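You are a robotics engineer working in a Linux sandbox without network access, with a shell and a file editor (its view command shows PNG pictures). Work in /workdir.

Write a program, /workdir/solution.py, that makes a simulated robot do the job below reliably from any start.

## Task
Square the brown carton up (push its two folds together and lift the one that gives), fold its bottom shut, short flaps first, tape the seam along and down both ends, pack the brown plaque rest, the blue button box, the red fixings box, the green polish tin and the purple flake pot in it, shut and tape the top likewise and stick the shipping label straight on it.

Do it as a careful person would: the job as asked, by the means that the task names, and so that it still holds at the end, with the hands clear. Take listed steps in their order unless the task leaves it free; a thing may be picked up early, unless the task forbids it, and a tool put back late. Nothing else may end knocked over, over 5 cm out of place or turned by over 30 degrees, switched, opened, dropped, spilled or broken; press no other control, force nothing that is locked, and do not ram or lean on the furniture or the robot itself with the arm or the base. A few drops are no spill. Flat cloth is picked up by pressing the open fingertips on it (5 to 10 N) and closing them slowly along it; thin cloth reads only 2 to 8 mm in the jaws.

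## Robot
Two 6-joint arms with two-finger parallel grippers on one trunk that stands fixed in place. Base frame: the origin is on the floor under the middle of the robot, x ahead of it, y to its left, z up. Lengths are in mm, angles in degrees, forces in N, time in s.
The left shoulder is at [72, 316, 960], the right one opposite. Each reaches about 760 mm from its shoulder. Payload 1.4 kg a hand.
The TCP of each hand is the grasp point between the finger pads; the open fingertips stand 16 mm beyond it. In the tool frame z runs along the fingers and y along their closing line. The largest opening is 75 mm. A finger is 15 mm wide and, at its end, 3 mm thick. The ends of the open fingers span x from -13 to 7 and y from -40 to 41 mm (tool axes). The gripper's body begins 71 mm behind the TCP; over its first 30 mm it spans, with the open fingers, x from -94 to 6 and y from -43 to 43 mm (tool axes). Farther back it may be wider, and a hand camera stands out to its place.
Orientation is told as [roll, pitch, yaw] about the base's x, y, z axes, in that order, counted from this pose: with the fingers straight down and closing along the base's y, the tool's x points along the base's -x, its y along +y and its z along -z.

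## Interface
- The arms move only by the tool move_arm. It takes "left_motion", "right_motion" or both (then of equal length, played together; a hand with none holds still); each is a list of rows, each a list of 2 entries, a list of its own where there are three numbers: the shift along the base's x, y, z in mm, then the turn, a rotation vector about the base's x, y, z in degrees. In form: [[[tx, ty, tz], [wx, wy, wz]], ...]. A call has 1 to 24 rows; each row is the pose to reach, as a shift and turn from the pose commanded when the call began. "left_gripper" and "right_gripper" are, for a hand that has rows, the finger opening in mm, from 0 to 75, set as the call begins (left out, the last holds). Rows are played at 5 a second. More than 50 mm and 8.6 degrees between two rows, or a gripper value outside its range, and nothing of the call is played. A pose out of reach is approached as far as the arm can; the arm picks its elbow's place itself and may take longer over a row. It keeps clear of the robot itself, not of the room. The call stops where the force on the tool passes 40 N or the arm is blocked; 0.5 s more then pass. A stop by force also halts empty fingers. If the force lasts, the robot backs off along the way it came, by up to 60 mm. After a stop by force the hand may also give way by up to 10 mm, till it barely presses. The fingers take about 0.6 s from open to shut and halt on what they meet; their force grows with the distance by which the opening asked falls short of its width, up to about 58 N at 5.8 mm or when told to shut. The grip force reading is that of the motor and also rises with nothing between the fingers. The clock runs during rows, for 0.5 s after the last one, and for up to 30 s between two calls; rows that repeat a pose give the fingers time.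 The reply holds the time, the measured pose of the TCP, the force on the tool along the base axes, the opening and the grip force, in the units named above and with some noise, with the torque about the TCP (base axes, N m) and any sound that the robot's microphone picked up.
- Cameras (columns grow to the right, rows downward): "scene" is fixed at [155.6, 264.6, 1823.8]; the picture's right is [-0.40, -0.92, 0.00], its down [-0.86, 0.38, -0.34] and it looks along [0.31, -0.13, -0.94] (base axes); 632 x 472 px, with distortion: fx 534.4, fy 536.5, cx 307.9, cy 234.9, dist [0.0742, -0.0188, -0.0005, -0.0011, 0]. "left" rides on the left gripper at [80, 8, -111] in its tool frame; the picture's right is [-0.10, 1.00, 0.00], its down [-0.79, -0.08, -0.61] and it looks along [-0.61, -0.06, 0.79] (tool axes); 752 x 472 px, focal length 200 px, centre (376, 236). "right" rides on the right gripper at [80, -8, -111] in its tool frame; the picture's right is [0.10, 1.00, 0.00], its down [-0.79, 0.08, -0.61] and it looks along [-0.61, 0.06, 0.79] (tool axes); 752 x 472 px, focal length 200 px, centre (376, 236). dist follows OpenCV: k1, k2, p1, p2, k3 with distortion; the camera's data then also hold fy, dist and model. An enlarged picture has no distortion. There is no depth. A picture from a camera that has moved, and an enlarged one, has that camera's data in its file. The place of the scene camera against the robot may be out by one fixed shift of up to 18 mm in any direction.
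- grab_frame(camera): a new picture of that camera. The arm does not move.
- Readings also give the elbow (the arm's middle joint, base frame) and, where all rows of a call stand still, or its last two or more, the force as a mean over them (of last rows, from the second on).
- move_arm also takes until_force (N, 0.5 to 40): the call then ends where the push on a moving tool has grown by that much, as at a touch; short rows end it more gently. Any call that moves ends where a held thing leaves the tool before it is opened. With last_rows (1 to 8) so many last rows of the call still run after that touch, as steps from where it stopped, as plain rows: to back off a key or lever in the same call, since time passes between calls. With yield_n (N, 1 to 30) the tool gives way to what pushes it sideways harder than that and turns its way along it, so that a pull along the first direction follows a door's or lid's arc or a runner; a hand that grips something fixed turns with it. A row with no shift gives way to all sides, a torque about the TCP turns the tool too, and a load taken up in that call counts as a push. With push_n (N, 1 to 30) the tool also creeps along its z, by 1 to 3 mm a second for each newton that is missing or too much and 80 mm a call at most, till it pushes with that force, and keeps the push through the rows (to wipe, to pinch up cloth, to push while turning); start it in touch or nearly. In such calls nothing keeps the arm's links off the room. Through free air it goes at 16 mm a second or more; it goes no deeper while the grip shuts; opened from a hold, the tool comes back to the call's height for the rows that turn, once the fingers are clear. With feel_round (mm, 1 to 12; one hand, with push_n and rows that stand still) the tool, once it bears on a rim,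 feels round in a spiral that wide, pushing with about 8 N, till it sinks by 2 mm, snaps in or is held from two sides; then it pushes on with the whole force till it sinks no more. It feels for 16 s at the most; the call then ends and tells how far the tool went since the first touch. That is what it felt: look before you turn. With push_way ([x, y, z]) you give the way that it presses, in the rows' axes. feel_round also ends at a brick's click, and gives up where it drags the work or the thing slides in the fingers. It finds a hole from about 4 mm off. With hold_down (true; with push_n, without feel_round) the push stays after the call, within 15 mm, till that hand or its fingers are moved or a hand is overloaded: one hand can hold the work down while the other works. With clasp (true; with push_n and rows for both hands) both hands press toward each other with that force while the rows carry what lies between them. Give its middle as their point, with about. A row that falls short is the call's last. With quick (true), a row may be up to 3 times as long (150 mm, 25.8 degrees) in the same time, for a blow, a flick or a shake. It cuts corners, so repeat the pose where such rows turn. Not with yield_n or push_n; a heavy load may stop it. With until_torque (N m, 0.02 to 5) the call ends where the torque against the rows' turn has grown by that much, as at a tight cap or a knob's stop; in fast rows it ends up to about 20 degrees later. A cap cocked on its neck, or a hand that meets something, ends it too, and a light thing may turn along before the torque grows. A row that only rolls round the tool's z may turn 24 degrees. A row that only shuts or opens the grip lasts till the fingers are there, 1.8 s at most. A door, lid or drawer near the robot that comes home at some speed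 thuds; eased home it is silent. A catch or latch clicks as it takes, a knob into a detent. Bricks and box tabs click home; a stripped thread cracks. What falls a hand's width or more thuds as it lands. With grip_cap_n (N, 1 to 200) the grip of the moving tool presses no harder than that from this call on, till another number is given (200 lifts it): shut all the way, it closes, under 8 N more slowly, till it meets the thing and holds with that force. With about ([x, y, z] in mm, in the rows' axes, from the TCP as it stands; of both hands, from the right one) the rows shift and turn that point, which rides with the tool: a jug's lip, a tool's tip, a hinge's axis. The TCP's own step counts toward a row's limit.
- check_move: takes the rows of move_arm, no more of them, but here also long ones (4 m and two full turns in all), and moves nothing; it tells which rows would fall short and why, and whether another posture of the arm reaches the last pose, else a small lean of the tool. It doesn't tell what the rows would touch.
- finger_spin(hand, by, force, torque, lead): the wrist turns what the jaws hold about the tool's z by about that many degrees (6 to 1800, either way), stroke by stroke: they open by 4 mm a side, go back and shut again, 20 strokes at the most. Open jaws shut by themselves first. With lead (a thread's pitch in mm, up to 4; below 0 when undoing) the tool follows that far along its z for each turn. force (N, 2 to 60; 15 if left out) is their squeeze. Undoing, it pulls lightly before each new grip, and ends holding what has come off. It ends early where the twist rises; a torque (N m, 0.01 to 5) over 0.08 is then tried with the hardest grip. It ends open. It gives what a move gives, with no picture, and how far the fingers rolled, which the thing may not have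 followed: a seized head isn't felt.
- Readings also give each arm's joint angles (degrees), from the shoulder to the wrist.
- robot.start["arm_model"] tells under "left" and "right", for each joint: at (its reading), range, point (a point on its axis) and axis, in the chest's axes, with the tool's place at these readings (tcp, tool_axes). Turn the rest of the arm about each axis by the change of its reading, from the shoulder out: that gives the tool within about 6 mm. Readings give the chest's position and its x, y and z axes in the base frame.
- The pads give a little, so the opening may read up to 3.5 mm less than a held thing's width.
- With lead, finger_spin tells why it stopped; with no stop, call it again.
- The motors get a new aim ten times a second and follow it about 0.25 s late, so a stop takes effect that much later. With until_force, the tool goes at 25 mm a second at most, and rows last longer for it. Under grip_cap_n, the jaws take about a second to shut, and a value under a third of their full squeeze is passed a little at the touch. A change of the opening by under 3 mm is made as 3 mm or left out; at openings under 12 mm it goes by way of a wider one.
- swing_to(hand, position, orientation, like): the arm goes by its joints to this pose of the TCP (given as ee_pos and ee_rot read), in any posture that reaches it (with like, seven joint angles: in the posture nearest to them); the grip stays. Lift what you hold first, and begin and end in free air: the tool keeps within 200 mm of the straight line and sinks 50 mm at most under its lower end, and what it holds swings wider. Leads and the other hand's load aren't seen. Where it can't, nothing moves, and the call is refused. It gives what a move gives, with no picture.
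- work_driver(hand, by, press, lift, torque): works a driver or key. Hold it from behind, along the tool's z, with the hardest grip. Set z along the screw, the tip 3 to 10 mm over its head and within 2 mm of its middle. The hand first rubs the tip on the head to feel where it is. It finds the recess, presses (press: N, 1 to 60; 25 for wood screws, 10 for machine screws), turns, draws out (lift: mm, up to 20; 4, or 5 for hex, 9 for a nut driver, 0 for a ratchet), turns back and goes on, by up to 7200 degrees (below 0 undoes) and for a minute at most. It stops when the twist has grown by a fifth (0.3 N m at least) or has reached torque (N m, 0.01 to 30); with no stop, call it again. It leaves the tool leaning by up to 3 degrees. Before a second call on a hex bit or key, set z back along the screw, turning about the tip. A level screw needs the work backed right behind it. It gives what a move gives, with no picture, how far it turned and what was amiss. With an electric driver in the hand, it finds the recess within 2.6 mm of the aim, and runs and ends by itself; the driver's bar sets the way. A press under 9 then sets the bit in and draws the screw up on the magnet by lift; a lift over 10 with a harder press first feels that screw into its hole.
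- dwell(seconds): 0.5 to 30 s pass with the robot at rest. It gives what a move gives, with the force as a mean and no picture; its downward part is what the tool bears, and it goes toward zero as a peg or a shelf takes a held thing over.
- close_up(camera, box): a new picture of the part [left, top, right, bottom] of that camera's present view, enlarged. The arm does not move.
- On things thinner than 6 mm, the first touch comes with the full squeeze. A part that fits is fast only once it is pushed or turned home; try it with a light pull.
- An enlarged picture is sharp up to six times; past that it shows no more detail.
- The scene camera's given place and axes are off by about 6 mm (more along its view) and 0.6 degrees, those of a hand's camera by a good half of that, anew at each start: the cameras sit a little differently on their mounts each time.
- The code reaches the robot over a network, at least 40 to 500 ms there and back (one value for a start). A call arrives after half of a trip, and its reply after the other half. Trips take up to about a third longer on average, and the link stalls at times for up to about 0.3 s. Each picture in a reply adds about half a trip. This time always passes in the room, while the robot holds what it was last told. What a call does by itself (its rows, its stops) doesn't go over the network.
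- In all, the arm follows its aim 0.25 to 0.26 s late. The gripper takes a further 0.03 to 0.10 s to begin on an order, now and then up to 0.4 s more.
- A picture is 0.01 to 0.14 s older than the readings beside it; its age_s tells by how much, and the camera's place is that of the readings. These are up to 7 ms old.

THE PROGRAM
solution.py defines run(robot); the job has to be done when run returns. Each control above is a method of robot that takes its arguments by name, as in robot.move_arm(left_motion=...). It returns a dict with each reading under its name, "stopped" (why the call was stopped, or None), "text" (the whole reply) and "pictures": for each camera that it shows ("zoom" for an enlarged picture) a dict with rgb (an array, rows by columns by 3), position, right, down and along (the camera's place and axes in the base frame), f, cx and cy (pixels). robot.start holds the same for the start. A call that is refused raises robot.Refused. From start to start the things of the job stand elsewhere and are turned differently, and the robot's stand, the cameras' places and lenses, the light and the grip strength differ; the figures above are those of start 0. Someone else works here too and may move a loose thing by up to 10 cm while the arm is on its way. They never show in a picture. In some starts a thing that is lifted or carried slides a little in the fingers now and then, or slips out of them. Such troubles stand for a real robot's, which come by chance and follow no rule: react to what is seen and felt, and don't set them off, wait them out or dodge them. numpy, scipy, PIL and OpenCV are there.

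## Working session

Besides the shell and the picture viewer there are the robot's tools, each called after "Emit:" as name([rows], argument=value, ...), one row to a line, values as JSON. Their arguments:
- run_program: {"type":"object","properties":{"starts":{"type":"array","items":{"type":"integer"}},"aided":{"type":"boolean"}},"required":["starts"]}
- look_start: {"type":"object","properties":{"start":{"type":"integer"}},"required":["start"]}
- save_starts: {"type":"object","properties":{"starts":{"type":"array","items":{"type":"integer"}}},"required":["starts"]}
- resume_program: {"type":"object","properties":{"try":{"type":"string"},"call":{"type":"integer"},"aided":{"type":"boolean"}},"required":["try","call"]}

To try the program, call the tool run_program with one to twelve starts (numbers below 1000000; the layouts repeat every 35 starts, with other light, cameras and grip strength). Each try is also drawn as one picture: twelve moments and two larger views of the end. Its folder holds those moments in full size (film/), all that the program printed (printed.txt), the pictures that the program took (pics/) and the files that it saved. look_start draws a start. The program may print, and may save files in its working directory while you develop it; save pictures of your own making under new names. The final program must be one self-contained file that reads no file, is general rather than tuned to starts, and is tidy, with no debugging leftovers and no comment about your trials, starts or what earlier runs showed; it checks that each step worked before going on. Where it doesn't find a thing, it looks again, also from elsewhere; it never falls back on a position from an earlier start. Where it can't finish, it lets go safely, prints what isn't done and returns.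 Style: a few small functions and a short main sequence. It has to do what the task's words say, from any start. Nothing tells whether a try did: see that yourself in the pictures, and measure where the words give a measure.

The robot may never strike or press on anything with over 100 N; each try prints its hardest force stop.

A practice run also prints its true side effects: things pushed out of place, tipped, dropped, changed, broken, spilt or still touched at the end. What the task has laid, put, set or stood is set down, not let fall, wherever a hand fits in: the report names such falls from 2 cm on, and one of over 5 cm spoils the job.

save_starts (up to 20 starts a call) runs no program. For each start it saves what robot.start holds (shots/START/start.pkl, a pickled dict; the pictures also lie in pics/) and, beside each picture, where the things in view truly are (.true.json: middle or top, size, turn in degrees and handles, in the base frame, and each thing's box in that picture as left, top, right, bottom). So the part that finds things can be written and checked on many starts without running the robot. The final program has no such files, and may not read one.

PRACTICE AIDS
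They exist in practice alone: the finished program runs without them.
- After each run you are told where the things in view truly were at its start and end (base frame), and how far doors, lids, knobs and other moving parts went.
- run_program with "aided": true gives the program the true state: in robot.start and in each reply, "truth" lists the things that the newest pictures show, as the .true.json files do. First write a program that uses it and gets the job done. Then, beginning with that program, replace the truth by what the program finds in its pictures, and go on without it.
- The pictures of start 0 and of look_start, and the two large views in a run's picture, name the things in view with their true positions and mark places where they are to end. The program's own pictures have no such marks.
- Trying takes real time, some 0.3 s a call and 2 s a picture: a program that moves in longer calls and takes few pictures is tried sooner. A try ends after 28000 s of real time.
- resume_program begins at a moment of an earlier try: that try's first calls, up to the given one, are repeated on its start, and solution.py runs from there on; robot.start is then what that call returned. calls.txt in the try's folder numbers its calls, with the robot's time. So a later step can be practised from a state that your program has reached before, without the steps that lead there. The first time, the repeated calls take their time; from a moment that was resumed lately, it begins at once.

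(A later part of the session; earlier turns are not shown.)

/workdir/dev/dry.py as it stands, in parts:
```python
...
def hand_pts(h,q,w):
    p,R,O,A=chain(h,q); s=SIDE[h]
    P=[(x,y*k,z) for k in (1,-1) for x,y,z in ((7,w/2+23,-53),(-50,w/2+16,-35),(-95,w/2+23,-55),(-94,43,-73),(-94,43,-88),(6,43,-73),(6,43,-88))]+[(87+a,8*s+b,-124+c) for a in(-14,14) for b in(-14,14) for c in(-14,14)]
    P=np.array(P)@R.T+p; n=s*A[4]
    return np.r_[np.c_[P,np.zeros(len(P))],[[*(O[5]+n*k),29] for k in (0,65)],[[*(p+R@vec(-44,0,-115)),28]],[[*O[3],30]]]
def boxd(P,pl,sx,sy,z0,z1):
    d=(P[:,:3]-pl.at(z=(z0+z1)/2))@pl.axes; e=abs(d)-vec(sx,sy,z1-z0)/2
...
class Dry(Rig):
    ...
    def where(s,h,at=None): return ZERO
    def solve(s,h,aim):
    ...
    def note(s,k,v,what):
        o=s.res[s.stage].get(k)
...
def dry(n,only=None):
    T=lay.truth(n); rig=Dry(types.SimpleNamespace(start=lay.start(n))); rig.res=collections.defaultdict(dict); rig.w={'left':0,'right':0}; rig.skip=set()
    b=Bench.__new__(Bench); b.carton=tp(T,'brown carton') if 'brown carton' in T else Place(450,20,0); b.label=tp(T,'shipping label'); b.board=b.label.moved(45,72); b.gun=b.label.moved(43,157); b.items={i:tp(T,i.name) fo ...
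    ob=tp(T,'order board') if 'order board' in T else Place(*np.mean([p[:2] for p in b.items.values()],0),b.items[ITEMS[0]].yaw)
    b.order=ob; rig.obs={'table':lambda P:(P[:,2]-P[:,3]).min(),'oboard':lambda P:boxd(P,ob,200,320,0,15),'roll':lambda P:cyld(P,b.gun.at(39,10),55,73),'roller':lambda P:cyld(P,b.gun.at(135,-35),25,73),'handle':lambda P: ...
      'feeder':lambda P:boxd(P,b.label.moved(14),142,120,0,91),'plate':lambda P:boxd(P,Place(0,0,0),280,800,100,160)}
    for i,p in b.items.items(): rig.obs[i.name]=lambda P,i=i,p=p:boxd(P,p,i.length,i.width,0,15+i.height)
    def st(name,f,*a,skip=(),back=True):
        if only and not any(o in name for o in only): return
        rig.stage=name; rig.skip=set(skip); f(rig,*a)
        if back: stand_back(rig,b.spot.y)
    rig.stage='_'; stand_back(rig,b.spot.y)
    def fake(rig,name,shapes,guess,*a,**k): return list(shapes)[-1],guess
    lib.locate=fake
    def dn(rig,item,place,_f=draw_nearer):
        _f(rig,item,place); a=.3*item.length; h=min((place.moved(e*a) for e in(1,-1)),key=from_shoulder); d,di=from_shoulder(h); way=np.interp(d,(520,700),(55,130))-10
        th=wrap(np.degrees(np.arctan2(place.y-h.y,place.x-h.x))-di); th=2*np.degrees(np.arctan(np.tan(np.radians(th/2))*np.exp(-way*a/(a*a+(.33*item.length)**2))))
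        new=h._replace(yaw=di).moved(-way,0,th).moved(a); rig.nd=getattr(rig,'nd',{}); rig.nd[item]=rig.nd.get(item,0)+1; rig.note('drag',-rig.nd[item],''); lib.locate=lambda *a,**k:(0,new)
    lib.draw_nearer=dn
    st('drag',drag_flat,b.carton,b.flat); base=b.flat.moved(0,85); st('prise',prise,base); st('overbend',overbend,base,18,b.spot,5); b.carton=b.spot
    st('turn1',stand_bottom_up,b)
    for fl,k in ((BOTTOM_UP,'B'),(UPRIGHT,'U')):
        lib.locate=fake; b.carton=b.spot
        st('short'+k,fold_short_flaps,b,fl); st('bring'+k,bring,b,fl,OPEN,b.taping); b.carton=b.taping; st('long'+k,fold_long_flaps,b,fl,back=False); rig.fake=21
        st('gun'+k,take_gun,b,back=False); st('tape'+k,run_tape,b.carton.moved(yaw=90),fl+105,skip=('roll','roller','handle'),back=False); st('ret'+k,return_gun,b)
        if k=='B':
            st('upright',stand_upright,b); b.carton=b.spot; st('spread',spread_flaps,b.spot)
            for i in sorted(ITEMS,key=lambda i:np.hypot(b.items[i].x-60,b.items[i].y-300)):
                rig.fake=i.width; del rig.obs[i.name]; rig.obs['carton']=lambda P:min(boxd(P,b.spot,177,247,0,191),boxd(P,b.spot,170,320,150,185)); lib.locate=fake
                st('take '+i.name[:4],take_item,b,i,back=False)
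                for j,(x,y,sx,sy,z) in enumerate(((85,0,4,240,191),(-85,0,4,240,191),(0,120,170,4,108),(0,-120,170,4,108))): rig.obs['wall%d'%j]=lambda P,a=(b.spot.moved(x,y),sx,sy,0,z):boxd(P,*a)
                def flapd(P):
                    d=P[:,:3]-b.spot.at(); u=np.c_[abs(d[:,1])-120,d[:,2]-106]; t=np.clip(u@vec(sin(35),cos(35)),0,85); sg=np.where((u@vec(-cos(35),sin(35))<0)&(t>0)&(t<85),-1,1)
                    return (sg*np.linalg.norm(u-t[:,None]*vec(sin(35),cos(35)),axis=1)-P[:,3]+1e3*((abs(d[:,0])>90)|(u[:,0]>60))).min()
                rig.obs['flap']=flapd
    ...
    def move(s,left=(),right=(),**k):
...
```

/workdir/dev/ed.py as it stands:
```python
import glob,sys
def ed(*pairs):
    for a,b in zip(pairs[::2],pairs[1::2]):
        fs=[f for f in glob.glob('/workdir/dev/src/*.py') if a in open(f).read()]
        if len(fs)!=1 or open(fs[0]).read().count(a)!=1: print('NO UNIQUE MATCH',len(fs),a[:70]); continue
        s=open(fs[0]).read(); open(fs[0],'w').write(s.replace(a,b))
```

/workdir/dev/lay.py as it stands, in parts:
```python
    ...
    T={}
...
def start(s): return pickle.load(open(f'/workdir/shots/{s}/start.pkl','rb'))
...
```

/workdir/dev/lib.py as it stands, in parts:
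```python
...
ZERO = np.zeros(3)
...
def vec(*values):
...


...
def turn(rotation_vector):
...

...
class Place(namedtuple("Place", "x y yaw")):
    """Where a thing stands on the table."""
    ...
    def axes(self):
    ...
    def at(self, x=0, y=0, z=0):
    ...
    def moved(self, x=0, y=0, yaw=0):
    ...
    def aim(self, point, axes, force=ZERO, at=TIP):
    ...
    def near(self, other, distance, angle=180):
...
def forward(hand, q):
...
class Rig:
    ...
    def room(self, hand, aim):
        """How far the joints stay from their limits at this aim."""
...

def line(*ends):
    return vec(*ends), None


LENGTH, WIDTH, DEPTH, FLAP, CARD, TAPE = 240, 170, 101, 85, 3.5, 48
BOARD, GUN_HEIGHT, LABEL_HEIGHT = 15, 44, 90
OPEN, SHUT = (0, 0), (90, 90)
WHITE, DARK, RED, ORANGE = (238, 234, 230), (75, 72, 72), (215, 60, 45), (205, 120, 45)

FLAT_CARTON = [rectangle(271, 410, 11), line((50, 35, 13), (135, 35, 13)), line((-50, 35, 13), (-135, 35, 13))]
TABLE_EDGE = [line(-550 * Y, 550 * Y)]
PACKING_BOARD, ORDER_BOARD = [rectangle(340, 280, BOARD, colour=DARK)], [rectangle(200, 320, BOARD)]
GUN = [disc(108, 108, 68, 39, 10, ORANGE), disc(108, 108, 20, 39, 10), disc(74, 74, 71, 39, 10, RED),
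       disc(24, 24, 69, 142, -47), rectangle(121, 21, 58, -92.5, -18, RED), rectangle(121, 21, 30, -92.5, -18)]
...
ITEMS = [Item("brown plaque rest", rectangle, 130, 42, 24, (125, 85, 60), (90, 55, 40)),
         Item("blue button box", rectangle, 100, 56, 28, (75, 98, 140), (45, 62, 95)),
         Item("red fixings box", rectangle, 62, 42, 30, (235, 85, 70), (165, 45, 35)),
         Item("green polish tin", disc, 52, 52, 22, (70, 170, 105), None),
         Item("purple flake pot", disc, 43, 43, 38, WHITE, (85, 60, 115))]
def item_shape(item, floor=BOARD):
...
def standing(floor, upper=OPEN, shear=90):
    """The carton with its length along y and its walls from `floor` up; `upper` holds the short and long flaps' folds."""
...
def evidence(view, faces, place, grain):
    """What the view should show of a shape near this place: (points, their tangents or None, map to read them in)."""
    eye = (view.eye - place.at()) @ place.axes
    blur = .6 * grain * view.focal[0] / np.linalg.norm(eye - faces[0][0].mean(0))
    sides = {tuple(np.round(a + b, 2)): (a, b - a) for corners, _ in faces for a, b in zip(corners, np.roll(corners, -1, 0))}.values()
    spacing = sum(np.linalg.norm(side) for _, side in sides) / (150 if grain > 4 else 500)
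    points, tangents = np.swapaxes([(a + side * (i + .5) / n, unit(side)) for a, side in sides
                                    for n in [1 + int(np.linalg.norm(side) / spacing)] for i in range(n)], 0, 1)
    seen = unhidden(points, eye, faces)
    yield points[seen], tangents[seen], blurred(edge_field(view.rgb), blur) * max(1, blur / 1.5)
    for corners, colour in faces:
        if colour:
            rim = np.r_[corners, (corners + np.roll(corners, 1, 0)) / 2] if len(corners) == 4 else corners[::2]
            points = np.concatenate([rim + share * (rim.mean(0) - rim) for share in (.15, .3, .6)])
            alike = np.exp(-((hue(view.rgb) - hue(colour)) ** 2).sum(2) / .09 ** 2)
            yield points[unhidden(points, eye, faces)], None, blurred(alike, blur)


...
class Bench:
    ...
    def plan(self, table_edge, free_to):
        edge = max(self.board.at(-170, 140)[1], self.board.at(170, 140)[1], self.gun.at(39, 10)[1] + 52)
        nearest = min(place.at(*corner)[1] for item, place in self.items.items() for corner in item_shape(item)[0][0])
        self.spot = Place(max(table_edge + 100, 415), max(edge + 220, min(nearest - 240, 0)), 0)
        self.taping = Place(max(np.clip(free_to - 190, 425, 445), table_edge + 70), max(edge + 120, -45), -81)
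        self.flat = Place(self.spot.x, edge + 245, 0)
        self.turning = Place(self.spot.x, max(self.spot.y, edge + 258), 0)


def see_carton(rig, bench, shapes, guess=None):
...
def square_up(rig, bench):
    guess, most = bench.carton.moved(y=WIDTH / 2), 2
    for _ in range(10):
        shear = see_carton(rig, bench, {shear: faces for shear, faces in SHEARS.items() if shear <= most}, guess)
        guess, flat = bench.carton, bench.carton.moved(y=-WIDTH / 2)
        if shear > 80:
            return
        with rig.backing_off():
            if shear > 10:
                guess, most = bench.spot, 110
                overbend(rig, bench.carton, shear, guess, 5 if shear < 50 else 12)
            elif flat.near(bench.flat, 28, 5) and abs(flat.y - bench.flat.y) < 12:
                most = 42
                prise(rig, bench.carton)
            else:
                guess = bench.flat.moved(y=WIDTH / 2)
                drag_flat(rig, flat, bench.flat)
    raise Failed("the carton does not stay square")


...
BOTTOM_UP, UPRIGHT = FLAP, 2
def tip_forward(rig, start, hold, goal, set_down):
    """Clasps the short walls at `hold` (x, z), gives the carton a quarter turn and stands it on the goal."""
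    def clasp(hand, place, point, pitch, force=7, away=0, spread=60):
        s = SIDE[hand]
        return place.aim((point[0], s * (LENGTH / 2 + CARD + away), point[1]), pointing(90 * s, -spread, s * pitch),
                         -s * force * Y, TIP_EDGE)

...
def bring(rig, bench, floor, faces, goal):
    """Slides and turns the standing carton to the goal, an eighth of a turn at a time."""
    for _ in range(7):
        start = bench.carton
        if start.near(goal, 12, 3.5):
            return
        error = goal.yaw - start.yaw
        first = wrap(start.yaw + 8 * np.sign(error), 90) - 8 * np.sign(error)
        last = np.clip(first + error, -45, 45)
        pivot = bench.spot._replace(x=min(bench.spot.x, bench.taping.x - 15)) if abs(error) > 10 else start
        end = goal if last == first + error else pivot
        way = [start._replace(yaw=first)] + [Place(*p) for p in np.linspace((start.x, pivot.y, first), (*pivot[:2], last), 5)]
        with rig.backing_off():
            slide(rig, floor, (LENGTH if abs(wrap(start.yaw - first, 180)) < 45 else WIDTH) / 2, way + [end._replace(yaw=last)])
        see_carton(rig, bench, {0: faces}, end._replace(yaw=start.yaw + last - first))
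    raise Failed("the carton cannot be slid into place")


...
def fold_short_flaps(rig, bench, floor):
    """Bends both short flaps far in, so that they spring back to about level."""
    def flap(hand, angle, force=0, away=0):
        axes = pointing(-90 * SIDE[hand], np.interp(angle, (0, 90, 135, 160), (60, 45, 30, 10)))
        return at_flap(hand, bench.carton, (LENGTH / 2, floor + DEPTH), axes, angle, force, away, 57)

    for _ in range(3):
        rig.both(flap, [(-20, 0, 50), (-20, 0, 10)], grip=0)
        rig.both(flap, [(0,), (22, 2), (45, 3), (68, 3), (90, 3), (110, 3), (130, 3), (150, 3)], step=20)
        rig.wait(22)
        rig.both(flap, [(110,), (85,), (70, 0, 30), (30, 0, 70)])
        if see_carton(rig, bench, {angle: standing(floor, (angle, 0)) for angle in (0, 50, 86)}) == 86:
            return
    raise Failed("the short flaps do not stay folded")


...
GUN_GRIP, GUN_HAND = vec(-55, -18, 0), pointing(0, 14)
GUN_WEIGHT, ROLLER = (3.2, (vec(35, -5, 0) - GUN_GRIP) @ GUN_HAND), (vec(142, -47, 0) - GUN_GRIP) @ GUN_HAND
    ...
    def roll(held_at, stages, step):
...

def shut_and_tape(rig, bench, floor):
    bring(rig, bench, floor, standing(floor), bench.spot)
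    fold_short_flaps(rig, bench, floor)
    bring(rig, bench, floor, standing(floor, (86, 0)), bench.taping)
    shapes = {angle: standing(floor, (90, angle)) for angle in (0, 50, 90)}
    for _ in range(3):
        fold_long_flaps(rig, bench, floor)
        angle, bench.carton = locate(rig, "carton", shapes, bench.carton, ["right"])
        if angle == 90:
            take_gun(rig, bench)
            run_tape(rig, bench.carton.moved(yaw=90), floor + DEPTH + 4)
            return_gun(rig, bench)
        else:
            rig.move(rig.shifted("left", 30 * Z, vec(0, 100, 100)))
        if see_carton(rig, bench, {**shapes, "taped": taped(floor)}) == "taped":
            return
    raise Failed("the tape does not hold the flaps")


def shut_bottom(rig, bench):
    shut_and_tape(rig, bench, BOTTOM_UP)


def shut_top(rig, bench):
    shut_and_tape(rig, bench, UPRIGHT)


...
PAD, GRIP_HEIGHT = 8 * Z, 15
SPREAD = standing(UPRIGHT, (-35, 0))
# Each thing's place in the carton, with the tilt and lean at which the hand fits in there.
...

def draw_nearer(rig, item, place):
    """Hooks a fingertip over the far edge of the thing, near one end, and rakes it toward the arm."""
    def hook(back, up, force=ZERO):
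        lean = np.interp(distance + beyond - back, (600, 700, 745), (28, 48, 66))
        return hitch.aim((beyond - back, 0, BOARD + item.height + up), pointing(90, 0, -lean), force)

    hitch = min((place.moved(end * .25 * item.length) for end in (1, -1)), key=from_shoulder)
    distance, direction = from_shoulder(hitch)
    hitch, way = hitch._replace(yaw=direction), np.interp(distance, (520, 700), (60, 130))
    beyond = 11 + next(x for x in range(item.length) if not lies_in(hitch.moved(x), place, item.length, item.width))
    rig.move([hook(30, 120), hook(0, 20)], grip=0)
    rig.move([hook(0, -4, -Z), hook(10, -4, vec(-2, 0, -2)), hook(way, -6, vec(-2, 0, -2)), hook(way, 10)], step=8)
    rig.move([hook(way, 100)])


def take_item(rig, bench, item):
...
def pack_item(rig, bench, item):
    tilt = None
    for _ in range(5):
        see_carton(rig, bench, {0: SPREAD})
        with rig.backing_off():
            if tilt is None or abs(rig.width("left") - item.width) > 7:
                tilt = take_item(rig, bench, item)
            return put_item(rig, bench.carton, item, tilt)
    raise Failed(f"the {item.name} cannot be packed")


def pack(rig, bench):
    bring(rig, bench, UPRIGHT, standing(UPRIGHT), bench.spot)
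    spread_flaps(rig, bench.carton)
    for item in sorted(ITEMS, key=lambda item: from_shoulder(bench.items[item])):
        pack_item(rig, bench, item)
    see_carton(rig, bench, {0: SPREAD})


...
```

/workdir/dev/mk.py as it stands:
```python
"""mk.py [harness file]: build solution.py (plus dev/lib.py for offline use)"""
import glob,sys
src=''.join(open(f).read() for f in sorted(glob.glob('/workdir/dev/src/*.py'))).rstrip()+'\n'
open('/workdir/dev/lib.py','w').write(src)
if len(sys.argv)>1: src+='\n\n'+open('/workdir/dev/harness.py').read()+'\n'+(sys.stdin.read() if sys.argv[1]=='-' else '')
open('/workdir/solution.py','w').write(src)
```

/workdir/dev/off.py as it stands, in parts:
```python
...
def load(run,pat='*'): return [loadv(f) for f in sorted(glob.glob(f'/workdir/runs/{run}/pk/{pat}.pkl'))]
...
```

```bash
cd /workdir/dev; python - <<'E'
from ed import ed
ed('''        self.flat = Place(self.spot.x, edge + 245, 0)
        self.turning = Place(self.spot.x, max(self.spot.y, edge + 258), 0)
''','''        self.packing = self.spot._replace(x=min(self.spot.x, self.taping.x - 10))
        self.turning = self.spot._replace(y=max(self.spot.y, edge + 258))
        self.flat = max((Place(x, y, yaw) for x in np.arange(max(table_edge + 60, 290), 530, 10)
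                         for y in edge + np.arange(200, 270, 3) for yaw in range(-12, 13, 3)), key=self.ease_of_opening)

    def ease_of_opening(self, flat):
        """Room for the flat carton and for a finger beside each fold, less a little for lying off the spot."""
        x, y, z = ((self.obstacles - flat.at()) @ flat.axes).T
        carton = np.maximum(abs(x) - 130, abs(y) - 200)
        fingers = np.max([abs(y) - np.where(y > 0, 214 + z, 220 + .3 * z), -12 - x, x - 8 - z], axis=0)
        return min(carton.min(), fingers.min(), 14) - abs(vec(*flat) - self.spot) @ (.08, .02, .5)
''','''        nearest = min(place.at(*corner)[1] for item, place in self.items.items() for corner in item_shape(item)[0][0])
        self.spot = Place(max(table_edge + 100, 415), max(edge + 220, min(nearest - 240, 0)), 0)
''','''        goods = np.concatenate([rim(item_shape(item), place) for item, place in self.items.items()])
        self.obstacles = np.r_[goods, rim(ORDER_BOARD, self.order), rim(PACKING_BOARD, self.board), rim(GUN, self.gun),
                               rim(TABLE_EDGE, Place(free_to - 15, 0, 0))]
        self.spot = Place(max(table_edge + 100, 415), max(edge + 220, min(goods[:, 1].min() - 240, 0)), 0)
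''','''def line(*ends):
    return vec(*ends), None
''','''def line(*ends):
    return vec(*ends), None


def rim(faces, place):
    """Points along the outline of a shape's first face."""
    corners = faces[0][0] @ place.axes.T + place.at()
    return np.concatenate(np.linspace(corners, np.roll(corners, 1, 0), 200 // len(corners)))
''','''            rim = np.r_[corners, (corners + np.roll(corners, 1, 0)) / 2] if len(corners) == 4 else corners[::2]
            points = np.concatenate([rim + share * (rim.mean(0) - rim) for share in (.15, .3, .6)])''','''            ring = np.r_[corners, (corners + np.roll(corners, 1, 0)) / 2] if len(corners) == 4 else corners[::2]
            points = np.concatenate([ring + share * (ring.mean(0) - ring) for share in (.15, .3, .6)])''',
'''    for _ in range(10):
        shear = see_carton''','''    for attempt in range(10):
        shear = see_carton''','''guess, most = bench.spot, 110''','''guess, most = bench.spot._replace(x=np.clip(bench.spot.x, flat.x - 40, flat.x + 40)), 110''',
'''elif flat.near(bench.flat, 28, 5) and abs(flat.y - bench.flat.y) < 12:''','''elif bench.ease_of_opening(flat) > bench.ease_of_opening(bench.flat) - 3 - 3 * attempt:''',
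'force=7, away=0, spread=60','force=8, away=0, spread=60',
'pivot = bench.spot._replace(x=min(bench.spot.x, bench.taping.x - 15)) if abs(error) > 10 else start','pivot = bench.packing if abs(error) > 10 else start',
'''def shut_and_tape(rig, bench, floor):
    bring(rig, bench, floor, standing(floor), bench.spot)
''','''def shut_and_tape(rig, bench, floor):
''','''    shut_and_tape(rig, bench, BOTTOM_UP)''','''    bring(rig, bench, BOTTOM_UP, standing(BOTTOM_UP), bench.spot)
    shut_and_tape(rig, bench, BOTTOM_UP)''','''    shut_and_tape(rig, bench, UPRIGHT)''','''    bring(rig, bench, UPRIGHT, SPREAD[-40], bench.packing)
    shut_and_tape(rig, bench, UPRIGHT)''','bring(rig, bench, UPRIGHT, standing(UPRIGHT), bench.spot)','bring(rig, bench, UPRIGHT, standing(UPRIGHT), bench.packing)',
'SPREAD = standing(UPRIGHT, (-35, 0))','SPREAD = {angle: standing(UPRIGHT, (angle, 0)) for angle in (-35, -40)}','''        see_carton(rig, bench, {0: SPREAD})
        with''','''        see_carton(rig, bench, SPREAD)
        with''','see_carton(rig, bench, {0: SPREAD})','see_carton(rig, bench, SPREAD)','for angle in (0, 50, 86)}) == 86:','for angle in (0, 50, 72, 79, 82, 85, 88)}) > 75:')
s=open('dry.py').read()
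s=s.replace("; b.plan({11:395,6:359,27:355,8:345}.get(n,300),700)","").replace("Place(*np.mean([p[:2] for p in b.items.values()],0),b.items[ITEMS[0]].yaw)","Place(*np.mean([p[:2] for p in b.items.values()],0),b.items[ITEMS[0]].yaw).moved(12,-5)").replace("b.order=ob;","b.order=ob; b.plan({11:395,6:359,27:355,8:345}.get(n,min(b.board.x-210,325)),700); only==['plan'] and print(n,vec(*b.flat),'%.0f'%b.ease_of_opening(b.flat),vec(*b.spot));")
s=s.replace("st('overbend',overbend,base,18,b.spot,5); b.carton=b.spot","b.carton=b.spot._replace(x=np.clip(b.spot.x,b.flat.x-40,b.flat.x+40)); st('overbend',overbend,base,18,b.carton,5)").replace("lib.locate=fake; b.carton=b.spot","lib.locate=fake; b.carton=b.spot").replace("st('upright',stand_upright,b); b.carton=b.spot;","st('upright',stand_upright,b); b.carton=b.spot=b.packing;").replace("((7,w/2+23,-53),","((7,w/2+23,-53),(-25,w/2+7,-13),")
a=s.index("        _f(rig,item,place); a="); b=s.index("    lib.draw_nearer=dn")
s=s[:a]+"        new=_f(rig,item,place); rig.nd=getattr(rig,'nd',{}); rig.nd[item]=rig.nd.get(item,0)+1; rig.note('drag',-rig.nd[item],''); return new\n"+s[b:]
open('dry.py','w').write(s)
ed('''    rig.move([hook(way, 100)])
''','''    rig.move([hook(way, 100)])
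    return Place(*(place.at() - way * hitch.axes[:, 0])[:2], place.yaw)
''','''            draw_nearer(rig, item, place)
''','''            place = draw_nearer(rig, item, place)
''')
E
python mk.py; python dry.py plan | sort -n | paste - - ; python dry.py drag prise overb turn1 take put
```

```text
0 [417.5  59.8   0. ] 13 [415.   34.8   0. ]	1 [417.2 -40.5   0. ] 13 [415.   0.   0.]
2 [400.  -46.7   0. ] 12 [415.   0.   0.]	3 [430. -39.   0.] 11 [415.  -13.1   0. ]
4 [418.5  58.8   0. ] 13 [415.   27.8   0. ]	5 [410.   -9.8   0. ] 13 [415.   0.   0.]
6 [459.  -44.8   0. ] 13 [459.   -7.6   0. ]	7 [341.2  37.3   0. ] 8 [415.   33.3   0. ]
8 [445.  12.   0.] 12 [445.   2.   0.]	9 [415.9  -1.5   0. ] 14 [415.   0.   0.]
10 [416.1  71.1   0. ] 14 [415.   55.1   0. ]	11 [495.   -0.9   0. ] 14 [495.   0.   0.]
12 [402. -38.   0.] 13 [415.  -31.8   0. ]	13 [329.7 -50.6   0. ] 1 [415.  -54.6   0. ]
14 [310.  -87.8   0. ] -2 [415.  -94.8   0. ]	15 [410.   -3.6   0. ] 14 [415.   0.   0.]
16 [370.   37.5   0. ] 10 [415.    0.5   0. ]	17 [417.7  -6.7   0. ] 14 [415.   0.   0.]
18 [370.7  57.3   0. ] 10 [415.   35.3   0. ]	19 [500.  -58.2   0. ] 7 [415.  -54.7   0. ]
20 [444.9  -9.8   0. ] 10 [415.   0.   0.]	21 [374.9  39.2   0. ] 10 [415.   17.2   0. ]
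22 [374.7  55.3   0. ] 10 [415.   27.3   0. ]	23 [412.2  29.5   0. ] 13 [415.    1.5   0. ]
24 [409.7 -64.6   0. ] 13 [415.  -72.4   0. ]	25 [410.  59.   0.] 13 [415.  22.   0.]
26 [416.7  63.4   0. ] 13 [415.   38.4   0. ]	27 [455.  35.   0.] 14 [455.  22.   0.]
28 [411.5  -0.2   0. ] 14 [415.   0.   0.]	29 [410.5  -0.8   0. ] 14 [415.   0.   0.]
30 [410.   64.5   0. ] 13 [415.   27.5   0. ]	31 [340.   49.8   0. ] 7 [415.   12.8   0. ]
32 [412.  44.   0.] 13 [415.  22.   0.]	33 [440.   93.5   0. ] 11 [415.   59.5   0. ]
34 [348.6  32.9   3. ] 7 [415.   37.9   0. ]	
drag       | lean(10): -16#1l -15#8r -13#24r -13#11l
prise      | gap(18): 4#7r:roll 5#14r:roll 5#24r:roll 6#27r:roll | lean(2): -5#11r -3#33r
overbend   | gap(1): 6#14l:brown pla | lean(2): -10#11r -5#27r
turn1      | gap(7): 11#31r:roll 11#13r:roll 11#16r:roll 11#25r:roll | lean(19): -11#11l -8#27l -6#33l -6#6r
take brow  | lean(10): -4#23l -4#30l -3#1l -3#22l | drag(4): -2#4 -1#15 -1#20 -1#33
put brow   | gap(35): 2#33l:wall0 2#10l:wall0 3#14l:flap 3#26l:wall0 | lean(13): -7#14l -5#23l -4#30l -4#1l
take gree 
put gree   | gap(35): 6#14l:wall1 6#24l:wall1 6#19l:wall1 6#13l:wall1
take purp  | lean(7): -3#30l -3#18l -3#0l -3#21l
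put purp   | gap(35): 7#14l:wall1 10#24l:wall1 10#19l:wall1 10#13l:wall1 | lean(14): -9#14l -5#24l -4#30l -4#18l
take red   | lean(1): -3#13l | drag(4): -1#9 -1#10 -1#17 -1#27
put red    | gap(35): 1#11l:wall0 1#27l:wall0 1#33l:wall0 1#10l:wall0 | lean(1): -3#13l
take blue  | lean(12): -4#30l -3#6l -3#31l -3#23l | drag(8): -2#9 -1#12 -1#13 -1#17
put blue   | gap(35): 0#14l:wall1 3#24l:wall1 4#19l:wall1 4#13l:wall1 | lean(22): -10#14l -6#24l -5#30l -4#6l
```

```bash
cd /workdir/dev; cat > g12.py <<'E'
from off import *
import lay
sys.argv=sys.argv[:1]
import dry
rig=Rig(types.SimpleNamespace(start=lay.start(0)))
for x,y,yaw in ((425,-45,-81),(445,-45,-81),(425,-20,-75),(425,0,-70)):
  seam=Place(x,y,yaw+90); top=106; wall=135
  def roller(x, z, slope, force=ZERO): return seam.aim((x, 0, top + z), turn(90 * X) @ turn(-slope * Z) @ GUN_HAND, force, ROLLER)
  for st in ((-wall-5,18,40),(-wall-5,-14,40),(-wall,-60,40,8*X),(-wall-5,18,33),(-wall-5,-14,30),(-wall,-35,30,8*X),(-wall,-56,34,8*X),(wall+17,-57,73)):
    a=roller(*st); rig.load['right']=GUN_WEIGHT; q=rig.solve('right',a); rig.load['right']=0,ZERO; q0=rig.solve('right',a._replace(force=ZERO))
    p,R=forward('right',q); cam=p+R@vec(87,-8,-124); P=dry.hand_pts('right',q0,22); p,R=forward('right',q0)
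    P=np.r_[P,[[*(p+R@((vec(gx,-29,0)-GUN_GRIP)@GUN_HAND)),0] for gx in (-150,-100,-60,-30)]]; P[:,2]-=740
    print(x,y,yaw,st[:3],'q',q0.round(),'cam-shoulder %d'%np.linalg.norm(cam-vec(60,-300,960)),'plate %d'%dry.boxd(P,Place(0,0,0),280,800,100,160),'room %.0f'%rig.room('right',a))
E
python g12.py
```

```text
425 -45 -81 (-140, 18, 40) q [ 19. -43. 171. -11.  22. 104.] cam-shoulder 161 plate 72 room -2
425 -45 -81 (-140, -14, 40) q [ 17. -29. 171. -14.  18.  95.] cam-shoulder 142 plate 62 room -8
425 -45 -81 (-135, -60, 40) q [ 13.  -4. 171. -27.  12.  82.] cam-shoulder 109 plate 27 room -12
425 -45 -81 (-140, 18, 33) q [ 18. -43. 171.  -5.  19.  93.] cam-shoulder 141 plate 69 room -9
425 -45 -81 (-140, -14, 30) q [ 10. -21. 171.  -2.   9.  64.] cam-shoulder 85 plate 40 room -18
425 -45 -81 (-135, -35, 30) q [ 10. -10. 171.  -9.   9.  60.] cam-shoulder 75 plate 19 room -44
425 -45 -81 (-135, -56, 34) q [ 10.  -1. 171. -19.   9.  64.] cam-shoulder 80 plate 9 room -37
425 -45 -81 (152, -57, 73) q [11. 58. 57. 39. 15. 99.] cam-shoulder 506 plate 382 room 6
445 -45 -81 (-140, 18, 40) q [ 16. -35. 170. -19.  20. 104.] cam-shoulder 160 plate 87 room 1
445 -45 -81 (-140, -14, 40) q [ 16. -23. 171. -25.  18.  98.] cam-shoulder 143 plate 69 room -4
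445 -45 -81 (-135, -60, 40) q [ 14.   0. 171. -39.  15.  90.] cam-shoulder 122 plate 31 room -7
445 -45 -81 (-140, 18, 33) q [ 16. -35. 171. -15.  19.  94.] cam-shoulder 139 plate 77 room -6
445 -45 -81 (-140, -14, 30) q [ 11. -18. 171. -15.  11.  74.] cam-shoulder 96 plate 41 room -14
445 -45 -81 (-135, -35, 30) q [ 10.  -5. 171. -23.   9.  68.] cam-shoulder 87 plate 18 room -16
445 -45 -81 (-135, -56, 34) q [ 11.   2. 171. -33.  11.  75.] cam-shoulder 97 plate 15 room -15
445 -45 -81 (152, -57, 73) q [11. 64. 44. 45. 15. 99.] cam-shoulder 523 plate 401 room -2
425 -20 -75 (-140, 18, 40) q [ 16. -33. 167.  -8.  15.  94.] cam-shoulder 153 plate 82 room 4
425 -20 -75 (-140, -14, 40) q [ 16. -22. 171. -20.  15.  92.] cam-shoulder 130 plate 60 room -1
425 -20 -75 (-135, -60, 40) q [ 15.   0. 171. -35.  12.  83.] cam-shoulder 109 plate 22 room -5
425 -20 -75 (-140, 18, 33) q [ 16. -35. 171. -11.  14.  88.] cam-shoulder 125 plate 67 room -3
425 -20 -75 (-140, -14, 30) q [ 12. -17. 171. -10.   9.  66.] cam-shoulder 84 plate 35 room -11
425 -20 -75 (-135, -35, 30) q [ 12.  -6. 171. -18.   9.  63.] cam-shoulder 79 plate 15 room -12
425 -20 -75 (-135, -56, 34) q [ 13.   3. 171. -28.   9.  69.] cam-shoulder 86 plate 6 room -9
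425 -20 -75 (152, -57, 73) q [15. 64. 44. 46. 14. 97.] cam-shoulder 520 plate 383 room -17
425 0 -70 (-140, 18, 40) q [ 15. -22. 157.  11.  10.  73.] cam-shoulder 154 plate 89 room 2
425 0 -70 (-140, -14, 40) q [ 15. -15. 162.  -1.  10.  73.] cam-shoulder 131 plate 64 room 2
425 0 -70 (-135, -60, 40) q [ 15.   3. 166. -23.  11.  74.] cam-shoulder 110 plate 23 room 2
425 0 -70 (-140, 18, 33) q [ 15. -26. 165.   0.  10.  73.] cam-shoulder 120 plate 70 room 1
425 0 -70 (-140, -14, 30) q [ 14. -13. 171. -17.   9.  68.] cam-shoulder 84 plate 31 room -2
425 0 -70 (-135, -35, 30) q [ 14.  -2. 171. -26.   9.  66.] cam-shoulder 83 plate 11 room -3
425 0 -70 (-135, -56, 34) q [ 15.   6. 171. -36.  10.  72.] cam-shoulder 92 plate 4 room -0
425 0 -70 (152, -57, 73) q [ 18.  65.  44.  40.  14. 101.] cam-shoulder 523 plate 376 room -30
```

```bash
cd /workdir; wc -l dev/src/*
```

```text
  382 dev/src/1_core.py
  140 dev/src/2_calib.py
  188 dev/src/3_vision.py
  345 dev/src/4_steps.py
  150 dev/src/5_pack.py
    9 dev/src/9_main.py
 1214 total
```

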